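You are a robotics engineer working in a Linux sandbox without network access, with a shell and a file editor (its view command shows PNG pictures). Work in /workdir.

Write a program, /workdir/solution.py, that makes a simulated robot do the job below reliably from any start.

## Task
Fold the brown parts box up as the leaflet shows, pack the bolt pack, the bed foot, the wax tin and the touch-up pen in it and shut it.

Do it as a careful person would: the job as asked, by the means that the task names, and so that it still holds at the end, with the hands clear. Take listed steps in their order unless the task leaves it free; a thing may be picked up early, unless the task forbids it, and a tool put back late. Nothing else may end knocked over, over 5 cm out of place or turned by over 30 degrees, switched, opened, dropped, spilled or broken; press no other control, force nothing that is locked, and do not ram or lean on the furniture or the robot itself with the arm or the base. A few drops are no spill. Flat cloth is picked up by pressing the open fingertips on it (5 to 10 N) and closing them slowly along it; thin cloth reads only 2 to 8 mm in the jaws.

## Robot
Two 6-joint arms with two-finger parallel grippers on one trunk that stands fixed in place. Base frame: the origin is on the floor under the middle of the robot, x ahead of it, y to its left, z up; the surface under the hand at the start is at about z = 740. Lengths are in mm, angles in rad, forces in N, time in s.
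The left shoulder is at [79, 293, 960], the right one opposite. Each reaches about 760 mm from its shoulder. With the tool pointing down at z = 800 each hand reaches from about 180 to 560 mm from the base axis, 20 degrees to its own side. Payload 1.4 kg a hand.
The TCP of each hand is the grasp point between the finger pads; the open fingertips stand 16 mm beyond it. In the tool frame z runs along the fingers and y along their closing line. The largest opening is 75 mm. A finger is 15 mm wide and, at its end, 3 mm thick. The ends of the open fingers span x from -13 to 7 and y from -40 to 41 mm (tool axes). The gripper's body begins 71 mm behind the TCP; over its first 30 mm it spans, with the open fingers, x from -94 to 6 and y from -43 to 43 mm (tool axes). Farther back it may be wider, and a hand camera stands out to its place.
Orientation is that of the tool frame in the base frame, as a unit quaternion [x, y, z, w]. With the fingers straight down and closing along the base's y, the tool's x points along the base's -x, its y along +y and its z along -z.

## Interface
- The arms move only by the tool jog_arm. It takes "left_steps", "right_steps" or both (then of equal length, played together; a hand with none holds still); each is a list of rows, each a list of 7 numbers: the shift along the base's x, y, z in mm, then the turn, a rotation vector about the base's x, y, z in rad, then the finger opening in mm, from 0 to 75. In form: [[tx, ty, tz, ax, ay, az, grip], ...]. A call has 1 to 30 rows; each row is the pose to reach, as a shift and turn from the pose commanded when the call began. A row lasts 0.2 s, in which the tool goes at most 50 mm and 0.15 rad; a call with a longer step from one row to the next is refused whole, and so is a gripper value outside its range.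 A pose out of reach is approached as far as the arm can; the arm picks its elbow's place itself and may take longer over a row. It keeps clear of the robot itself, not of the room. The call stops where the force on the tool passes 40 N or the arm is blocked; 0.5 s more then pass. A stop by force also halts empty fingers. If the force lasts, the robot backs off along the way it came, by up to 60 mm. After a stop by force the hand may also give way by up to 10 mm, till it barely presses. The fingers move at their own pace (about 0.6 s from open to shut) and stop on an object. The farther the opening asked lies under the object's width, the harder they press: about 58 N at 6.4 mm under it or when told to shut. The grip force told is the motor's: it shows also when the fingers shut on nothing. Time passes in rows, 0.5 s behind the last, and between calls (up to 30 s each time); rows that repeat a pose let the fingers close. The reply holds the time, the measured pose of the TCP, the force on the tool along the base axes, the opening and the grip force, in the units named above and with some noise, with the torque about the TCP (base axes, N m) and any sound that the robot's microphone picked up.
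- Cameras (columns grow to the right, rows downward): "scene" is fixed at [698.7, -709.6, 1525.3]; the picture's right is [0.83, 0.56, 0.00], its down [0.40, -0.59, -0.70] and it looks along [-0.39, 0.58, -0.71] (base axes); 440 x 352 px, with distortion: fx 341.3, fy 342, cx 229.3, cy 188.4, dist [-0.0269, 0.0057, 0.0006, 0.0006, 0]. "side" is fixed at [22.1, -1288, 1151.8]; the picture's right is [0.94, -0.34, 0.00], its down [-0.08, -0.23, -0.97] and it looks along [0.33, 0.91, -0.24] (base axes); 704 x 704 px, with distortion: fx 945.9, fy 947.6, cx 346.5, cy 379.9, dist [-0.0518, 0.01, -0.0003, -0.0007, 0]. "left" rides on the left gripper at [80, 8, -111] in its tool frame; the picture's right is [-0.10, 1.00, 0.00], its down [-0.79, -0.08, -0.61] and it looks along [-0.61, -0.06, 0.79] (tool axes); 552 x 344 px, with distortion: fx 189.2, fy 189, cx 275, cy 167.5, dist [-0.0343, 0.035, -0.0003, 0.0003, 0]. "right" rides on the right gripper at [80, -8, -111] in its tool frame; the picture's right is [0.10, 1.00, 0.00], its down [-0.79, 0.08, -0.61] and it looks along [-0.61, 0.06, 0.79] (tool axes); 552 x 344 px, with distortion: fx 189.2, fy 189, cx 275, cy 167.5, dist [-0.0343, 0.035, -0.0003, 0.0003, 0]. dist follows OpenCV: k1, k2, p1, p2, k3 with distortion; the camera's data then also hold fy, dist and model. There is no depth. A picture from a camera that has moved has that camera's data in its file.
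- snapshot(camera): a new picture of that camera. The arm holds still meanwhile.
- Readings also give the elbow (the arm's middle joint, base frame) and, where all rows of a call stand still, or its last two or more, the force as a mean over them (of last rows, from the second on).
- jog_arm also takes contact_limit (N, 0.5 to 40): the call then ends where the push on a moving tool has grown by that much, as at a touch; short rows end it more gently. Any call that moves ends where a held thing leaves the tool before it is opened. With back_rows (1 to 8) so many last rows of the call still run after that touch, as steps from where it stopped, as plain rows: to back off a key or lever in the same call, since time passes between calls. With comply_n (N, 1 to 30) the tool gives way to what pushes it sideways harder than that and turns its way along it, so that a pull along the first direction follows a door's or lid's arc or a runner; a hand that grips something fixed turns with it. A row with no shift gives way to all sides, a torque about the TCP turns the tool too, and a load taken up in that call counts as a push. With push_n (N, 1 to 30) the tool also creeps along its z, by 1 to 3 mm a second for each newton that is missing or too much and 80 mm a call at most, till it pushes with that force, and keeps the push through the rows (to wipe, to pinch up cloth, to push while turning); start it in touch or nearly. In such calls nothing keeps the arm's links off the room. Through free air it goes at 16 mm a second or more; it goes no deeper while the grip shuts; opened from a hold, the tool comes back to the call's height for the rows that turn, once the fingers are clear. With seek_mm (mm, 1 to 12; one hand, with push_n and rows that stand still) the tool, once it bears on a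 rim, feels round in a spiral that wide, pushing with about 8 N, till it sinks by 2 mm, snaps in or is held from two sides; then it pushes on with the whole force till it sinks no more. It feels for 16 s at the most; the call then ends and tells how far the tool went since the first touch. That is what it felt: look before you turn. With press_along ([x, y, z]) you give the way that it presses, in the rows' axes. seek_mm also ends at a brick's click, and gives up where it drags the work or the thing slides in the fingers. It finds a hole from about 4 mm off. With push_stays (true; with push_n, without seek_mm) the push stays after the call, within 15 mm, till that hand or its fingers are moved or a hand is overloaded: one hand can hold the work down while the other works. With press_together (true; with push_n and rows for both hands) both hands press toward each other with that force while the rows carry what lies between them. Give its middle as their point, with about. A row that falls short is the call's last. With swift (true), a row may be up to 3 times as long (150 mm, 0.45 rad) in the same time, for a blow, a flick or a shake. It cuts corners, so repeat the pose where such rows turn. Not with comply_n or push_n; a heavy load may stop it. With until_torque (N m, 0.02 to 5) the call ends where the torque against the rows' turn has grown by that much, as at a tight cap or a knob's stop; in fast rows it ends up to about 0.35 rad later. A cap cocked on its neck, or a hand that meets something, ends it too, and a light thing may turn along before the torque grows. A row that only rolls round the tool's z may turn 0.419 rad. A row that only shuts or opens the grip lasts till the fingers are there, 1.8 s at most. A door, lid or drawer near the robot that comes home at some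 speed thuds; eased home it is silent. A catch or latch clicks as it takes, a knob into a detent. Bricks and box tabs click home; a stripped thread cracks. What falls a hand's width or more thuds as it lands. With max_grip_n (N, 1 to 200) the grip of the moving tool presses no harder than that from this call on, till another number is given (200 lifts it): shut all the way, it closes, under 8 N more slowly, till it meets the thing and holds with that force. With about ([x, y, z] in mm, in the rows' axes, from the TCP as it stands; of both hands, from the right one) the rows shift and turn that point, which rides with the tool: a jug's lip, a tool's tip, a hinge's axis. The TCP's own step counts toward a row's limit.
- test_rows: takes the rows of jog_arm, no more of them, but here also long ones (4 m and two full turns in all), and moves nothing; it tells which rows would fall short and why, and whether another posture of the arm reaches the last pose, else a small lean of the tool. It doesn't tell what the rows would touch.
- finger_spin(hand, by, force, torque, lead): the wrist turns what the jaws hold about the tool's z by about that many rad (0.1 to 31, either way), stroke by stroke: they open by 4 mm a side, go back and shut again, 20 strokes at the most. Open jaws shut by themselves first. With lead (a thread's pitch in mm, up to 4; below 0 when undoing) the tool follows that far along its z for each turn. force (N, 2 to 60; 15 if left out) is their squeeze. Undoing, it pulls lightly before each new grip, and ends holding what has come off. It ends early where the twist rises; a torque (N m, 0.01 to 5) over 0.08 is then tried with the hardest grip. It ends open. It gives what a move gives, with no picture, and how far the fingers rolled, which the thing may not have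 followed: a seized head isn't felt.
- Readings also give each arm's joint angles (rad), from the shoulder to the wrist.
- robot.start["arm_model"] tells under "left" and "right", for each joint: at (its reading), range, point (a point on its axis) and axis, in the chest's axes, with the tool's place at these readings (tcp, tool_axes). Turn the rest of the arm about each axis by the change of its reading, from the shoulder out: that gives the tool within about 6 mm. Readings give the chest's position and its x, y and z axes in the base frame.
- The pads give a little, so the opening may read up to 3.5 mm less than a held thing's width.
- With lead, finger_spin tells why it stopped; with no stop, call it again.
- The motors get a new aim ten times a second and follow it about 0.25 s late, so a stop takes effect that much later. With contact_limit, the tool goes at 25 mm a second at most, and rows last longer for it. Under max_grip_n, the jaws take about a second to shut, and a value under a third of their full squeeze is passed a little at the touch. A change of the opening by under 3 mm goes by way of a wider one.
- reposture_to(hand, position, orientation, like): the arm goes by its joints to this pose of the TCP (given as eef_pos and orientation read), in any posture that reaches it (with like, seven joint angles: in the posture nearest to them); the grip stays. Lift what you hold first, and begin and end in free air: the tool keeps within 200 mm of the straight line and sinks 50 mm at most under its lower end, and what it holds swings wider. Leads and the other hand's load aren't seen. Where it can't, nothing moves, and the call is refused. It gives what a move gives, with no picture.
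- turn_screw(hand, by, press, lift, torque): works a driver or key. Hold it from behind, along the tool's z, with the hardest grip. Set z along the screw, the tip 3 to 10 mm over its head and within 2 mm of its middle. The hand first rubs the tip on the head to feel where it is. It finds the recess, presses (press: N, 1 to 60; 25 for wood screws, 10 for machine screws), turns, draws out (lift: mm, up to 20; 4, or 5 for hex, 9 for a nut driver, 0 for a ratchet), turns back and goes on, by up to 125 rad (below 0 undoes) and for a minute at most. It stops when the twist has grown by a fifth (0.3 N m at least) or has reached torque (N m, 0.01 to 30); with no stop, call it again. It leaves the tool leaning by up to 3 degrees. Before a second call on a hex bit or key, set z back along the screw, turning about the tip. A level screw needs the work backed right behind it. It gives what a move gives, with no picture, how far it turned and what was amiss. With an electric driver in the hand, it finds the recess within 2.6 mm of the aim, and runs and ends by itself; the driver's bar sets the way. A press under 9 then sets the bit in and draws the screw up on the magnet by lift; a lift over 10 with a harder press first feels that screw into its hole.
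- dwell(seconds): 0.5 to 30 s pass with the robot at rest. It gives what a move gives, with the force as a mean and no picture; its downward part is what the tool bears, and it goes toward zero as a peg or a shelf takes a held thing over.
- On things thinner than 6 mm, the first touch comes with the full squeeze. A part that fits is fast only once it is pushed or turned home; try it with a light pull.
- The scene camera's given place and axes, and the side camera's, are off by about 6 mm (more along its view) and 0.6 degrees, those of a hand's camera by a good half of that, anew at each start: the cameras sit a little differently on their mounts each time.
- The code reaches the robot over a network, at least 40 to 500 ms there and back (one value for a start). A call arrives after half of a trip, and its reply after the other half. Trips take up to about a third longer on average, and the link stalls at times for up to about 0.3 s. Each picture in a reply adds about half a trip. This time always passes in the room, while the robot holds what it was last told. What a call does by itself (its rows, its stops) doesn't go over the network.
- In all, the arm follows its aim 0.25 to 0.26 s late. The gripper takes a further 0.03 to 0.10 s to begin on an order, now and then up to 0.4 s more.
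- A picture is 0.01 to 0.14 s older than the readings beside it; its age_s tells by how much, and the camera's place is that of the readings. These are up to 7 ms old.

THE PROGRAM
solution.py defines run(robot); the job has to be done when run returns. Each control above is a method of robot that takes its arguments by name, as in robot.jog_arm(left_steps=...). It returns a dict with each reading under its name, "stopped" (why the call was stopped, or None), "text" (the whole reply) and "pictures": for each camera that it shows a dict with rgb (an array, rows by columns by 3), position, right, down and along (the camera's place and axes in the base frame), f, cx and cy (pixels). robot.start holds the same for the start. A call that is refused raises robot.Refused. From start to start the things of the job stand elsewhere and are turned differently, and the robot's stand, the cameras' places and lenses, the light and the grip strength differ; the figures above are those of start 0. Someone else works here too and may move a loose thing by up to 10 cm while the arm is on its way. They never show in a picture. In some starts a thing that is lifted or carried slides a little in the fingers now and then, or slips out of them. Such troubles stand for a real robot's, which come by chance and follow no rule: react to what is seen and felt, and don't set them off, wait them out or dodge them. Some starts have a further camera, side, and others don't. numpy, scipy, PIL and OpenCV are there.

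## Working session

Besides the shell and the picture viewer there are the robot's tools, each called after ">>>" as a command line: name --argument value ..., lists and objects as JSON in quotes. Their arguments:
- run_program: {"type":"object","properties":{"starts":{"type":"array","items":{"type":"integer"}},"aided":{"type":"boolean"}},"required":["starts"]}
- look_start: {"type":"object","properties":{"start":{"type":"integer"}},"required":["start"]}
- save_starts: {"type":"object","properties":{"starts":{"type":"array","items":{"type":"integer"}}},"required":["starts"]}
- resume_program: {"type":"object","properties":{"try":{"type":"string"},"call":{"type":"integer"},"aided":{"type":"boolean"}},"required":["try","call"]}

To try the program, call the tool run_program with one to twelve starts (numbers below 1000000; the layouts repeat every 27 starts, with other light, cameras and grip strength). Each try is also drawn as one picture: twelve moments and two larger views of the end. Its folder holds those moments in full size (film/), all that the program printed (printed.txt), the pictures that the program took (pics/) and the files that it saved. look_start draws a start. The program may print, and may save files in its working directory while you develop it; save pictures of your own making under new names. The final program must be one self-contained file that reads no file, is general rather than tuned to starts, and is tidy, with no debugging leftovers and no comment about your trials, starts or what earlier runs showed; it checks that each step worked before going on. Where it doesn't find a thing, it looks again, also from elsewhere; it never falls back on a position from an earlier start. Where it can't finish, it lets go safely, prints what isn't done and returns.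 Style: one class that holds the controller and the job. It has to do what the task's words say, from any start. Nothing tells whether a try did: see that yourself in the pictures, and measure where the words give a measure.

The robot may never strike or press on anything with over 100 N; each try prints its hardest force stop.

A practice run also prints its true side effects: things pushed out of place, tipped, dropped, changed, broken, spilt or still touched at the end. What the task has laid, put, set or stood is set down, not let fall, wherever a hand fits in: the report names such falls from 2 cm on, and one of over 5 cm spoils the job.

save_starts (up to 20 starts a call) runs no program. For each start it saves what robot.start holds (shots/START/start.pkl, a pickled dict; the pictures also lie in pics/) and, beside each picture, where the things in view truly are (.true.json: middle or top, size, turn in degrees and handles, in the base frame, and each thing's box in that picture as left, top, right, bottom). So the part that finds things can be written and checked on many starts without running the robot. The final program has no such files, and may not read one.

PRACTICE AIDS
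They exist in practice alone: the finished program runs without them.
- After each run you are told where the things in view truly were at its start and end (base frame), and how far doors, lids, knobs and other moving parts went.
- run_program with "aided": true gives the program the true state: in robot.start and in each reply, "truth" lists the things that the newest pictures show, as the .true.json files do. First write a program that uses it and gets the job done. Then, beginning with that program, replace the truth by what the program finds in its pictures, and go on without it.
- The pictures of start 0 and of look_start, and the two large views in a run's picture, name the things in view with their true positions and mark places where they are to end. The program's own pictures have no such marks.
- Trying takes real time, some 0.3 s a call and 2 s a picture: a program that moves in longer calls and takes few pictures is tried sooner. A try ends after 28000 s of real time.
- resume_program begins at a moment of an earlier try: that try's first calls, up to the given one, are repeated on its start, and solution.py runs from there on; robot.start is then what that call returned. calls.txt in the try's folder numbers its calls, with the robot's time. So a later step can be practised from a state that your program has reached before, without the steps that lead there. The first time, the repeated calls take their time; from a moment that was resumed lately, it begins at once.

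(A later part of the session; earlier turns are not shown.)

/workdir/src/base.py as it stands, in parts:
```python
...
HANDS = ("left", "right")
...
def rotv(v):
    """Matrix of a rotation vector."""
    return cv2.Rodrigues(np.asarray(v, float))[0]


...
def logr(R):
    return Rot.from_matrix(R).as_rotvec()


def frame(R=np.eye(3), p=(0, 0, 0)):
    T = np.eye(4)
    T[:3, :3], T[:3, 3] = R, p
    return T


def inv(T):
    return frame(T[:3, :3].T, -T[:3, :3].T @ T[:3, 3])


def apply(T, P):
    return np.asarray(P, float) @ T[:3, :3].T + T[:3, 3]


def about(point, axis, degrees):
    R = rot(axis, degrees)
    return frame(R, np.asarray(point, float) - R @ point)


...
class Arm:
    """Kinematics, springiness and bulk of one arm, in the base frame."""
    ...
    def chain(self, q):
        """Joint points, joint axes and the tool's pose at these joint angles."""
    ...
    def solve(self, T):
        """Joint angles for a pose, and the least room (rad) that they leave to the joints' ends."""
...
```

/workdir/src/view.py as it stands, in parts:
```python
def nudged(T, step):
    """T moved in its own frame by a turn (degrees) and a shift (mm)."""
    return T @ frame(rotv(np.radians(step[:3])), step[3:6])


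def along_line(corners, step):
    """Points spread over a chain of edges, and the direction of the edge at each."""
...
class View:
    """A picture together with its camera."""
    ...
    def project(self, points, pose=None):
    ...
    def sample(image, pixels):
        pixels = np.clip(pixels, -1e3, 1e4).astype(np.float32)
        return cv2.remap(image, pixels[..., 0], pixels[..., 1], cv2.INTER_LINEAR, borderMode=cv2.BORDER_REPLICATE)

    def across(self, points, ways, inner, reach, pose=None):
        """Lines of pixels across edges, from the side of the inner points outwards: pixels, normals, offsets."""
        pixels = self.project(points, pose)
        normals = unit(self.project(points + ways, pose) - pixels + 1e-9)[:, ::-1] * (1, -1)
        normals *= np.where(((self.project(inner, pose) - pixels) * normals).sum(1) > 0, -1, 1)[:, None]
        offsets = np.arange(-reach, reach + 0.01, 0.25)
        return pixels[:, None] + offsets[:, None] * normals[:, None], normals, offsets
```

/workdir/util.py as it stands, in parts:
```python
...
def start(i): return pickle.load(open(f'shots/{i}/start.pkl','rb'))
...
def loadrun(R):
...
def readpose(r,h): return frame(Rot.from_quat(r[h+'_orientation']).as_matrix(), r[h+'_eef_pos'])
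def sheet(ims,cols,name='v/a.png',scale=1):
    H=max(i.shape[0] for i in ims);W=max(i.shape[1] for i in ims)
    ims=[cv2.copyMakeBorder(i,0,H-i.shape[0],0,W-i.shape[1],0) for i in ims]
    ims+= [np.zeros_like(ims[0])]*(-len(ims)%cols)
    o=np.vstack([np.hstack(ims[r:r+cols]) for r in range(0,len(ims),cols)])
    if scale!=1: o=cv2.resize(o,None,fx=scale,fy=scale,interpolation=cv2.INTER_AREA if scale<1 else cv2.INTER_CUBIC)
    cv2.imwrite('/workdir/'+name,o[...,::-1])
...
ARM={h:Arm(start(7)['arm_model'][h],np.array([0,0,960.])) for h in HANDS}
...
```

```bash
cd /workdir && cat >> src/view.py <<'EOF'


def finger_outline(side, opening):
    """The edge of a finger as its own hand's camera sees it, in the tool's frame."""
    corners = [(6, 24.7, -52), (6, 9.6, -16), (6, 6.7, -6), (6, 3, 15.6), (6, 0, 15.6), (-3, 0, 15.6),
               (-10.3, 0, 8), (-18.3, 0, -2), (-37.4, 0, -32)]
    return (np.array(corners) + (0, opening / 2, 0)) * (1, side, 1)


def camera_mount(view, nominal, opening):
    """The hand camera's true pose in the tool's frame, from where the fingers show in its picture."""
    parts = [along_line(finger_outline(side, opening), 1.5) for side in (1, -1)]
    points, ways = (np.vstack(both) for both in zip(*parts))
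    side = np.sign(points[:, 1:2])
    inner = points + np.where(points[:, :1] > 5.9, -side * Y - 0.3 * Z, side * Y)
    step = np.zeros(6)
    for reach in (12, 7, 4, 3, 3):
        lines, normals, _ = view.across(points, ways, inner, reach, nudged(nominal, step))
        profile = view.sample(view.rgb, lines).mean(2)
        rise = profile[:, 8:] - profile[:, :-8]
        found, ok = lines[np.arange(len(lines)), rise.argmax(1) + 4], rise.max(1) > 14

        def misfit(step):
            off = ((view.project(points, nudged(nominal, step)) - found) * normals).sum(1)[ok]
            return np.r_[soften(off, max(0.5, reach / 6)), step / [0.2, 0.2, 0.2, 2, 2, 3.6]]
        step = least_squares(misfit, step).x
    return nudged(nominal, step)


def soften(misfit, scale):
    """Residuals whose squares grow ever more slowly beyond a scale."""
    return np.sign(misfit) * scale * np.sqrt(np.log1p((misfit / scale) ** 2))
EOF
cat > cal4.py <<'EOF'
from util import *
out=pickle.load(open('cal5.pkl','rb')); d=loadrun(5); sn=d['snaps'][8:]
for h in HANDS:
    A=ARM[h]; O=[(o,l) for o,l in zip(out,sn) if o[0]==h and o[6]<.5]
    Ms=[camera_mount(View(l['pic']),o[4],o[1][h+'_opening']) for o,l in O]
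    print(h,len(O),np.std([apply(inv(M),[0,0,16]) for M in Ms],0),[o[1][h+'_opening'] for o,l in O][:3])
    M=Ms[0]; Q=[np.array(o[1][h+'_joint angles'])[Arm.USED] for o,l in O]; V=[View(l['pic']) for o,l in O]
    S=dict(off=(6,2),base=(3,5),tilt=(2,.5),sag=(3,1),gain=(6,1),tool=(6,1),mount=(3,.2))
    def model(p,q,T):
        P,Ax,T0=A.chain(q); lev=lambda j,k:np.cross(Ax[j],P[k]-P[j])[2]
        dq=p['off']+p['gain']*(q-A.LEVEL); dq=dq+np.array([0,-p['sag'][0]*(lev(1,2)+lev(1,3)+lev(1,4))/1000,-p['sag'][1]*(lev(2,3)+lev(2,4))/1000,-p['sag'][2]*lev(3,5)/1000,0,0])
        return frame(rotv(np.radians([*p['tilt'],0])),p['base'])@A.chain(q+np.radians(dq))[2]@inv(T0)@nudged(T,p['tool'])
    for use in (('off','base'),('off','base','mount'),('off','base','mount','sag'),('off','base','mount','sag','tool'),('off','base','mount','sag','gain'),tuple(S)):
        def un(x):
            p={k:np.zeros(n) for k,(n,s) in S.items()};i=0
            for k in use: p[k]=x[i:i+S[k][0]]*S[k][1];i+=S[k][0]
            return p
        def errs(x):
            p=un(x);Mm=about([0,0,0],X,p['mount'][0])@about([0,0,0],Y,p['mount'][1])@about([0,0,0],Z,p['mount'][2])@M;E=[]
            for (o,l),q in zip(O,Q):
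                T=model(p,q,readpose(o[1],h));Tt=o[3]@inv(Mm);E.append(np.r_[Tt[:3,3]-T[:3,3],np.degrees(logr(Tt[:3,:3]@T[:3,:3].T))])
            return np.array(E)
        r=least_squares(lambda x:np.r_[(errs(x)/[1,1,1,.25,.25,.25]).ravel(),x*.5],np.zeros(sum(S[k][0] for k in use)))
        print(' ',use[-1],np.sqrt((errs(r.x)**2).mean(0)),{k:un(r.x)[k].round(1).tolist() for k in use} if len(use) in (4,7) else '')
EOF
python3 cal4.py
```

```text
left 22 [0.25 0.67 3.47] [0.1, 75.1, 30.3]
  base [3.25 2.9  1.89 0.42 0.39 0.45] 
  mount [2.67 2.96 1.65 0.4  0.26 0.43] 
  sag [2.67 2.87 1.6  0.42 0.27 0.43] {'off': [-0.3, 2.7, -1.3, -2.7, 0.7, 2.0], 'base': [-12.4, 0.7, 6.4], 'mount': [0.3, 0.2, 2.2], 'sag': [-0.5, 0.5, -0.9]}
  tool [1.36 2.36 1.09 0.35 0.26 0.43] 
  gain [2.6  2.71 1.38 0.39 0.26 0.47] 
  mount [1.3  2.01 0.94 0.29 0.19 0.35] {'off': [0.4, 3.0, 0.3, -2.6, 0.0, 1.0], 'base': [13.4, 7.7, 0.6], 'tilt': [0.4, -1.3], 'sag': [-1.7, -0.1, 1.4], 'gain': [-0.4, 0.6, -0.4, 0.1, -0.3, -0.1], 'tool': [0.3, -0.1, 0.5, -4.5, -1.2, 0.7], 'mount': [0.0, -0.0, 0.0]}
right 22 [0.16 0.73 2.44] [0.3, 75.2, 30.2]
  base [2.9  3.1  2.72 0.3  0.43 0.18] 
  mount [2.63 3.21 2.6  0.27 0.43 0.18] 
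  sag [2.58 3.21 2.57 0.28 0.44 0.18] {'off': [0.3, -0.0, -0.1, -1.1, 2.2, 1.3], 'base': [-0.7, 3.7, -2.5], 'mount': [0.1, 0.2, -1.2], 'sag': [0.0, 1.0, 1.7]}
  tool [1.26 1.47 2.18 0.26 0.42 0.18] 
  gain [2.59 2.99 2.55 0.27 0.37 0.26] 
  mount [1.07 1.19 2.11 0.14 0.36 0.18] {'off': [1.1, -0.2, 1.8, -0.1, 2.2, 1.3], 'base': [16.3, 2.0, -7.1], 'tilt': [0.1, -0.9], 'sag': [-0.6, -0.0, -0.1], 'gain': [-0.3, -0.1, -1.1, -1.0, -0.3, -0.0], 'tool': [-0.1, 0.2, -0.5, -6.3, 0.7, 2.3], 'mount': [-0.0, 0.0, -0.0]}
```

```bash
cd /workdir && sed -i 's/    M=Ms\[0\];/    k=[i for i,(o,l) in enumerate(O) if o[1][h+"_opening"]>70]; print(np.std([apply(inv(Ms[i]),[0,0,16]) for i in k],0)); M=Ms[k[0]];/' cal4.py && python3 cal4.py
```

```text
left 22 [0.25 0.67 3.47] [0.1, 75.1, 30.3]
[0.04 0.1  0.21]
  base [1.57 2.53 1.27 0.36 0.37 0.43] 
  mount [1.49 2.52 1.19 0.38 0.26 0.43] 
  sag [1.39 2.48 1.13 0.35 0.28 0.43] {'off': [0.2, -0.4, -0.0, -2.0, 1.0, 1.0], 'base': [-8.3, 0.9, 2.9], 'mount': [0.3, -0.1, 0.8], 'sag': [0.8, 0.6, 1.2]}
  tool [1.36 2.36 1.08 0.35 0.26 0.43] 
  gain [1.47 2.28 1.08 0.37 0.23 0.39] 
  mount [1.3  2.04 0.93 0.3  0.19 0.35] {'off': [0.4, 3.0, 0.3, -2.6, 0.1, 0.6], 'base': [13.8, 7.3, 1.2], 'tilt': [0.3, -1.3], 'sag': [-1.6, -0.1, 1.5], 'gain': [-0.4, 0.6, -0.4, 0.1, -0.4, -0.1], 'tool': [0.2, -0.2, 0.0, 0.1, -0.4, -2.2], 'mount': [0.0, -0.0, 0.0]}
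right 22 [0.16 0.73 2.44] [0.3, 75.2, 30.2]
[0.03 0.07 0.32]
  base [1.53 1.92 2.34 0.28 0.44 0.19] 
  mount [1.55 1.92 2.26 0.26 0.42 0.18] 
  sag [1.36 1.9  2.24 0.26 0.42 0.18] {'off': [0.6, -1.8, 0.9, -0.6, 2.4, 1.0], 'base': [0.8, 2.3, -5.3], 'mount': [0.1, 0.3, -0.3], 'sag': [0.7, 0.5, 2.0]}
  tool [1.25 1.48 2.18 0.26 0.42 0.18] 
  gain [1.37 1.72 2.22 0.24 0.36 0.2 ] 
  mount [1.05 1.2  2.11 0.14 0.36 0.18] {'off': [1.1, -0.2, 1.8, -0.1, 2.2, 1.1], 'base': [16.7, 2.2, -6.5], 'tilt': [0.1, -0.9], 'sag': [-0.6, -0.0, -0.1], 'gain': [-0.3, -0.1, -1.1, -1.0, -0.4, -0.0], 'tool': [0.0, 0.2, -0.1, -2.4, 0.1, 0.6], 'mount': [0.0, 0.0, -0.0]}
```

```bash
cd /workdir && cat >> cal4.py <<'EOF'
    use=('off','mount','sag','base')
    r=least_squares(lambda x:np.r_[(errs(x)/[1,1,1,.25,.25,.25]).ravel(),x*.5],np.zeros(sum(S[k][0] for k in use)))
    for (o,l),q,E in zip(O,Q,errs(r.x)):
        dq=np.degrees(A.solve(o[3]@inv(M))[0]-A.solve(readpose(o[1],h))[0])
        if h=='right': print(np.degrees(q).round(),dq.round(1),np.degrees(A.solve(l['cmd'][h])[0]-q).round(1),E[:3].round())
EOF
python3 cal4.py | tail -22
```

```text
[ 28.  34.  99.  27.  74. -28.] [ 1.  -0.2  0.6 -0.7  2.9  1.2] [-1.4  2.1 -4.9  3.5 -1.   2.6] [ 0. -0.  1.]
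[24. 40. 88. 30. 69. 46.] [ 1.  -0.5  1.1 -1.   2.6  0.8] [-1.4  1.1 -2.4  2.  -0.9  3.8] [-1. -0.  1.]
[ 35.  20. 139.  -8. 100. -51.] [ 1.2  0.4  0.2 -0.9  2.7  1.3] [-1.9 -1.1 -2.3  3.  -0.9  2.7] [ 0.  1. -0.]
[ 57.  27. 122.   7. 106. -29.] [ 1.   0.6 -0.2 -0.3  3.   1.1] [-2.2 -0.6 -1.4  1.8 -0.6  2.9] [ 0.  1. -1.]
[42. 67. 22. 79. 97.  9.] [ 1.1  4.6 -8.5  4.1  2.8  1. ] [-1.6  3.9 -8.   5.  -0.7  3.7] [-1.  2. -1.]
[ 34.  16. 116.  33. 105. -53.] [ 2.3  0.4  3.2 -5.2  3.9  1.7] [-1.9  0.7 -3.1  1.9 -0.2  2.8] [-1.  5. -9.]
[ 32.  27. 115.   3. 100.  49.] [ 0.2 -0.1  0.8 -1.2  1.9  0.4] [-1.7  0.3 -1.4  1.1 -1.1  3.7] [ 2. -3. -0.]
[ 19.  18. 120.  10.  67. -50.] [ 1.5 -0.6  1.  -1.1  3.   1.5] [-1.5  1.3 -4.7  3.7 -1.   3.3] [-1.  3.  2.]
[30. 42. 94. 18. 76. 45.] [ 0.4 -0.1  0.7 -0.7  2.4  0.5] [-1.3  1.1 -2.6  2.2 -0.8  4. ] [ 1. -3. -0.]
[ 34.  15. 122.  21. 109.   1.] [ 0.9  0.3  0.2 -0.9  2.4  1. ] [-1.9 -0.1 -2.2  1.6 -0.7  2.6] [2. 1. 0.]
[ 58.  41.  77.  44. 120. -36.] [ 1.  -0.   1.4 -1.5  3.1  1.2] [-1.6  0.5 -2.7  1.6 -0.4  2.4] [-1. -0. -2.]
[22. 43. 85. 39. 80. 41.] [ 0.9 -0.3  0.7 -0.6  2.4  1. ] [-1.4  0.5 -2.6  2.  -0.7  3.6] [-1. -0.  1.]
[ 37.  28.  90.  50.  91. -40.] [ 1.3 -0.6  1.6 -1.5  2.9  1.5] [-1.5  1.3 -3.7  2.6 -0.2  2.9] [-2.  1.  0.]
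[ 51.  28. 119.   8. 114.  22.] [ 0.5  0.3 -0.1 -0.1  2.4  0.6] [-1.8 -0.4 -0.5  0.3 -0.5  3.1] [ 1. -1.  0.]
[21. 30. 97. 28. 65. 47.] [ 0.8 -0.6  1.5 -1.4  2.3  0.5] [-1.6  1.7 -3.   2.3 -1.3  3.6] [-1. -1.  0.]
[ 47.  23. 102.  28.  89.  49.] [ 0.7 -0.2  0.9 -0.9  2.7  0.6] [-2.   0.2 -1.4  1.2 -1.1  3.2] [ 1. -2. -1.]
[ 44.  31.  93.  34.  92. -48.] [ 0.9 -0.1  0.2  0.   2.6  0.7] [-1.7  1.2 -3.5  2.5 -0.3  3.2] [-0. -0.  2.]
[ 49.  14. 142.  -6.  96. -78.] [ 0.6 -0.5  0.4  0.2  2.6  0.5] [-2.  -0.1 -2.4  2.3 -0.6  2.5] [ 0. -3.  2.]
[ 20.   4. 127.  28.  74. -26.] [ 1.4 -0.3  0.7 -1.   2.6  1.2] [-2.4  1.6 -4.   3.2 -1.5  2.8] [1. 2. 2.]
[ 22.  22. 130.  -2.  97.  26.] [ 0.5  0.5 -0.1 -0.8  2.   0.5] [-1.9  0.5 -2.8  2.  -1.3  3.3] [ 3. -1. -0.]
[11. 35. 99. 30. 68. 53.] [ 1.  -0.6  1.4 -1.4  2.2  1. ] [-1.2  1.2 -2.7  1.9 -0.9  3.9] [-1.  1.  1.]
[ 15.  26. 101.  37.  72.  33.] [ 0.6 -0.5  1.5 -1.9  2.2  1. ] [-1.2  1.1 -3.2  2.9 -0.4  3.2] [ 1. -2. -1.]
```

```bash
cd /workdir
python3 -c "
from util import *
d=loadrun(21); s=[l['pic']['rgb'] for l in d['snaps']]
sheet([s[0],s[1],s[2][200:544,100:652]],3)"
```

```text
(no output)
```

View /workdir/v/a.png

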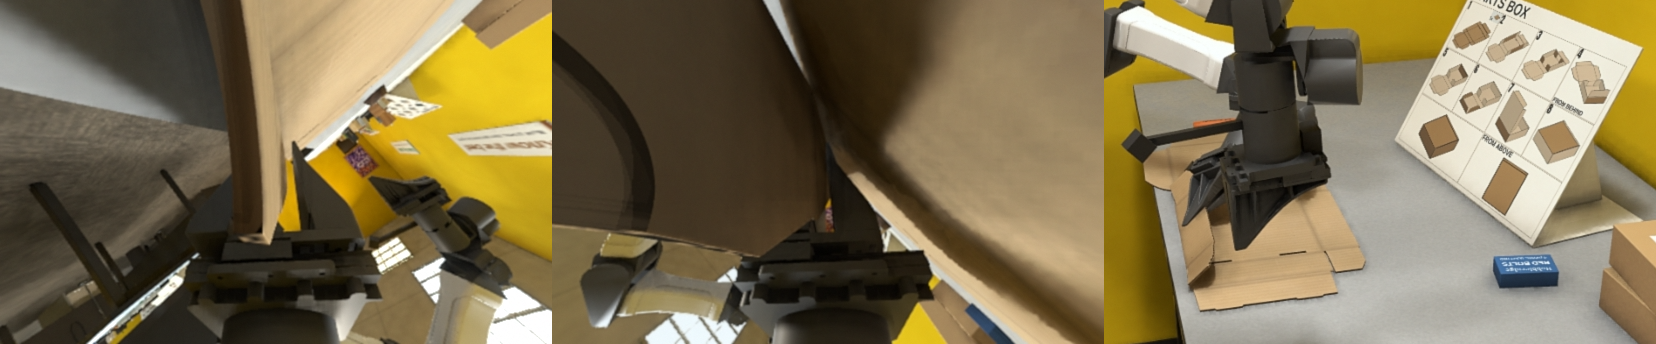

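```bash
cd /workdir && python3 -c "
from util import *
for i in range(27):
  s=start(i); print(i,*[(np.round(s[h+'_eef_pos']).astype(int).tolist(),readpose(s,h)[2,2].round(2)) for h in HANDS],np.round(s['pictures']['scene']['position']).astype(int),s['pictures']['scene']['rgb'].shape[:2],round(s['pictures']['scene']['f']),np.round(s['pictures']['side']['position']).astype(int))
print(np.degrees(ARM['left'].range).round().tolist(),ARM['left'].axis.round(1).tolist(),ARM['right'].axis.round(1).tolist())
"; sed -n 30,36p runs/021_start7/calls.txt | cut -c1-200
```

```text
0 ([355, 173, 952], -1.0) ([353, -177, 952], -1.0) [ 699 -710 1525] (352, 440) 341 [   22 -1288  1152]
1 ([313, 114, 952], -1.0) ([268, -453, 986], -1.0) [ 378 -720 1521] (352, 440) 385 [ -238 -1496  1284]
2 ([324, 85, 951], -1.0) ([345, -193, 951], -1.0) [ 768  399 1606] (352, 440) 365 [  406 -1004  1114]
3 ([296, 156, 997], -1.0) ([323, -86, 953], -1.0) [ 923  501 1649] (352, 440) 386 [ -151 -1056  1156]
4 ([281, 436, 979], -1.0) ([283, -178, 1002], -1.0) [ 924  296 1668] (352, 440) 390 [ 203 -842 1196]
5 ([338, 512, 952], -1.0) ([360, -160, 951], -1.0) [  210 -1069  1687] (352, 440) 484 [  -62 -1998  1780]
6 ([303, 142, 1020], -1.0) ([352, -178, 953], -1.0) [ 864  567 1605] (352, 440) 329 [-498 -635 2244]
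7 ([321, 88, 952], -1.0) ([221, -502, 998], -1.0) [ 312 -677 1656] (352, 440) 316 [  279 -1321  1359]
8 ([358, 164, 952], -1.0) ([260, -82, 1010], -1.0) [ 900  461 1681] (352, 440) 295 [ 159 -860 1120]
9 ([308, 128, 1005], -1.0) ([316, -107, 952], -1.0) [ 754 -658 1436] (352, 440) 351 [  37  220 2182]
10 ([322, 85, 952], -1.0) ([225, -503, 984], -1.0) [ 362 -830 1489] (352, 440) 357 [ -320 -1530  1231]
11 ([304, 137, 1018], -1.0) ([345, -502, 951], -1.0) [ 863 -451 1695] (352, 440) 351 [   65 -1230  1162]
12 ([290, 420, 992], -1.0) ([290, -166, 1011], -1.0) [ -42 -731 1448] (352, 440) 358 [   12 -1279  1134]
13 ([270, 46, 983], -1.0) ([288, -169, 1024], -1.0) [ 572 -932 1394] (352, 440) 367 [ -296 -1552  1434]
14 ([353, 178, 952], -1.0) ([302, -144, 980], -1.0) [ 657 -526 1673] (352, 440) 308 [  12 -814 1066]
15 ([266, 61, 951], -1.0) ([358, -285, 952], -1.0) [ 847 -465 1673] (352, 440) 372 [  32  264 2102]
16 ([272, 29, 952], -1.0) ([343, -318, 951], -1.0) [  -64 -1053  1764] (352, 440) 484 [  -8 -980 1170]
17 ([269, 51, 997], -1.0) ([343, -194, 951], -1.0) [ 194 -821 1480] (352, 440) 413 [  255 -1724  1288]
18 ([313, 117, 983], -1.0) ([292, -564, 952], -1.0) [ 619 -809 1512] (352, 440) 399 [  45  138 2158]
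19 ([272, 4, 978], -1.0) ([194, -524, 1010], -1.0) [ 327 -761 1588] (352, 440) 337 [  363 -1349  1341]
20 ([352, 181, 952], -1.0) ([323, -85, 952], -1.0) [ 771 -498 1632] (352, 440) 306 [ -963 -2202  1900]
21 ([260, 88, 1020], -1.0) ([347, -188, 951], -1.0) [ 795  330 1641] (352, 440) 326 [  15 -873 1149]
22 ([310, 124, 952], -1.0) ([296, -156, 1016], -1.0) [ 617 -641 1598] (352, 440) 361 [ 165 -878 1217]
23 ([265, 457, 1004], -1.0) ([300, -144, 1000], -1.0) [  30 -746 1439] (352, 440) 484 [ -165 -1609  1242]
24 ([300, 148, 972], -1.0) ([329, -527, 951], -1.0) [ 585 -997 1822] (352, 440) 484 [ -115 -1648  1209]
25 ([291, 417, 950], -1.0) ([299, -257, 1009], -1.0) [ 142 -880 1422] (352, 440) 457 [ -550 -1440  1385]
26 ([264, 583, 953], -1.0) ([375, -450, 950], -1.0) [-123 -935 2221] (352, 440) 484 [   53 -1173  1238]
[[-148.0, 173.0], [-88.0, 118.0], [2.0, 175.0], [-88.0, 88.0], [2.0, 178.0], [-118.0, 118.0]] [[0.0, 0.0, -1.0], [-0.0, 1.0, 0.0], [-0.0, 1.0, -0.0], [-0.0, 1.0, 0.0], [0.0, 0.0, 1.0], [-1.0, -0.0, 0.0]] [[0.0, 0.0, 1.0], [-0.0, 1.0, 0.0], [-0.0, 1.0, -0.0], [-0.0, 1.0, -0.0], [-0.0, -0.0, -1.0], [1.0, 0.0, -0.0]]
30 61.7 s jog_arm
31 63.4 s jog_arm
32 65.3 s jog_arm
33 71.8 s jog_arm
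34 74.0 s jog_arm
35 75.9 s jog_arm
36 76.1 s snapshot
```

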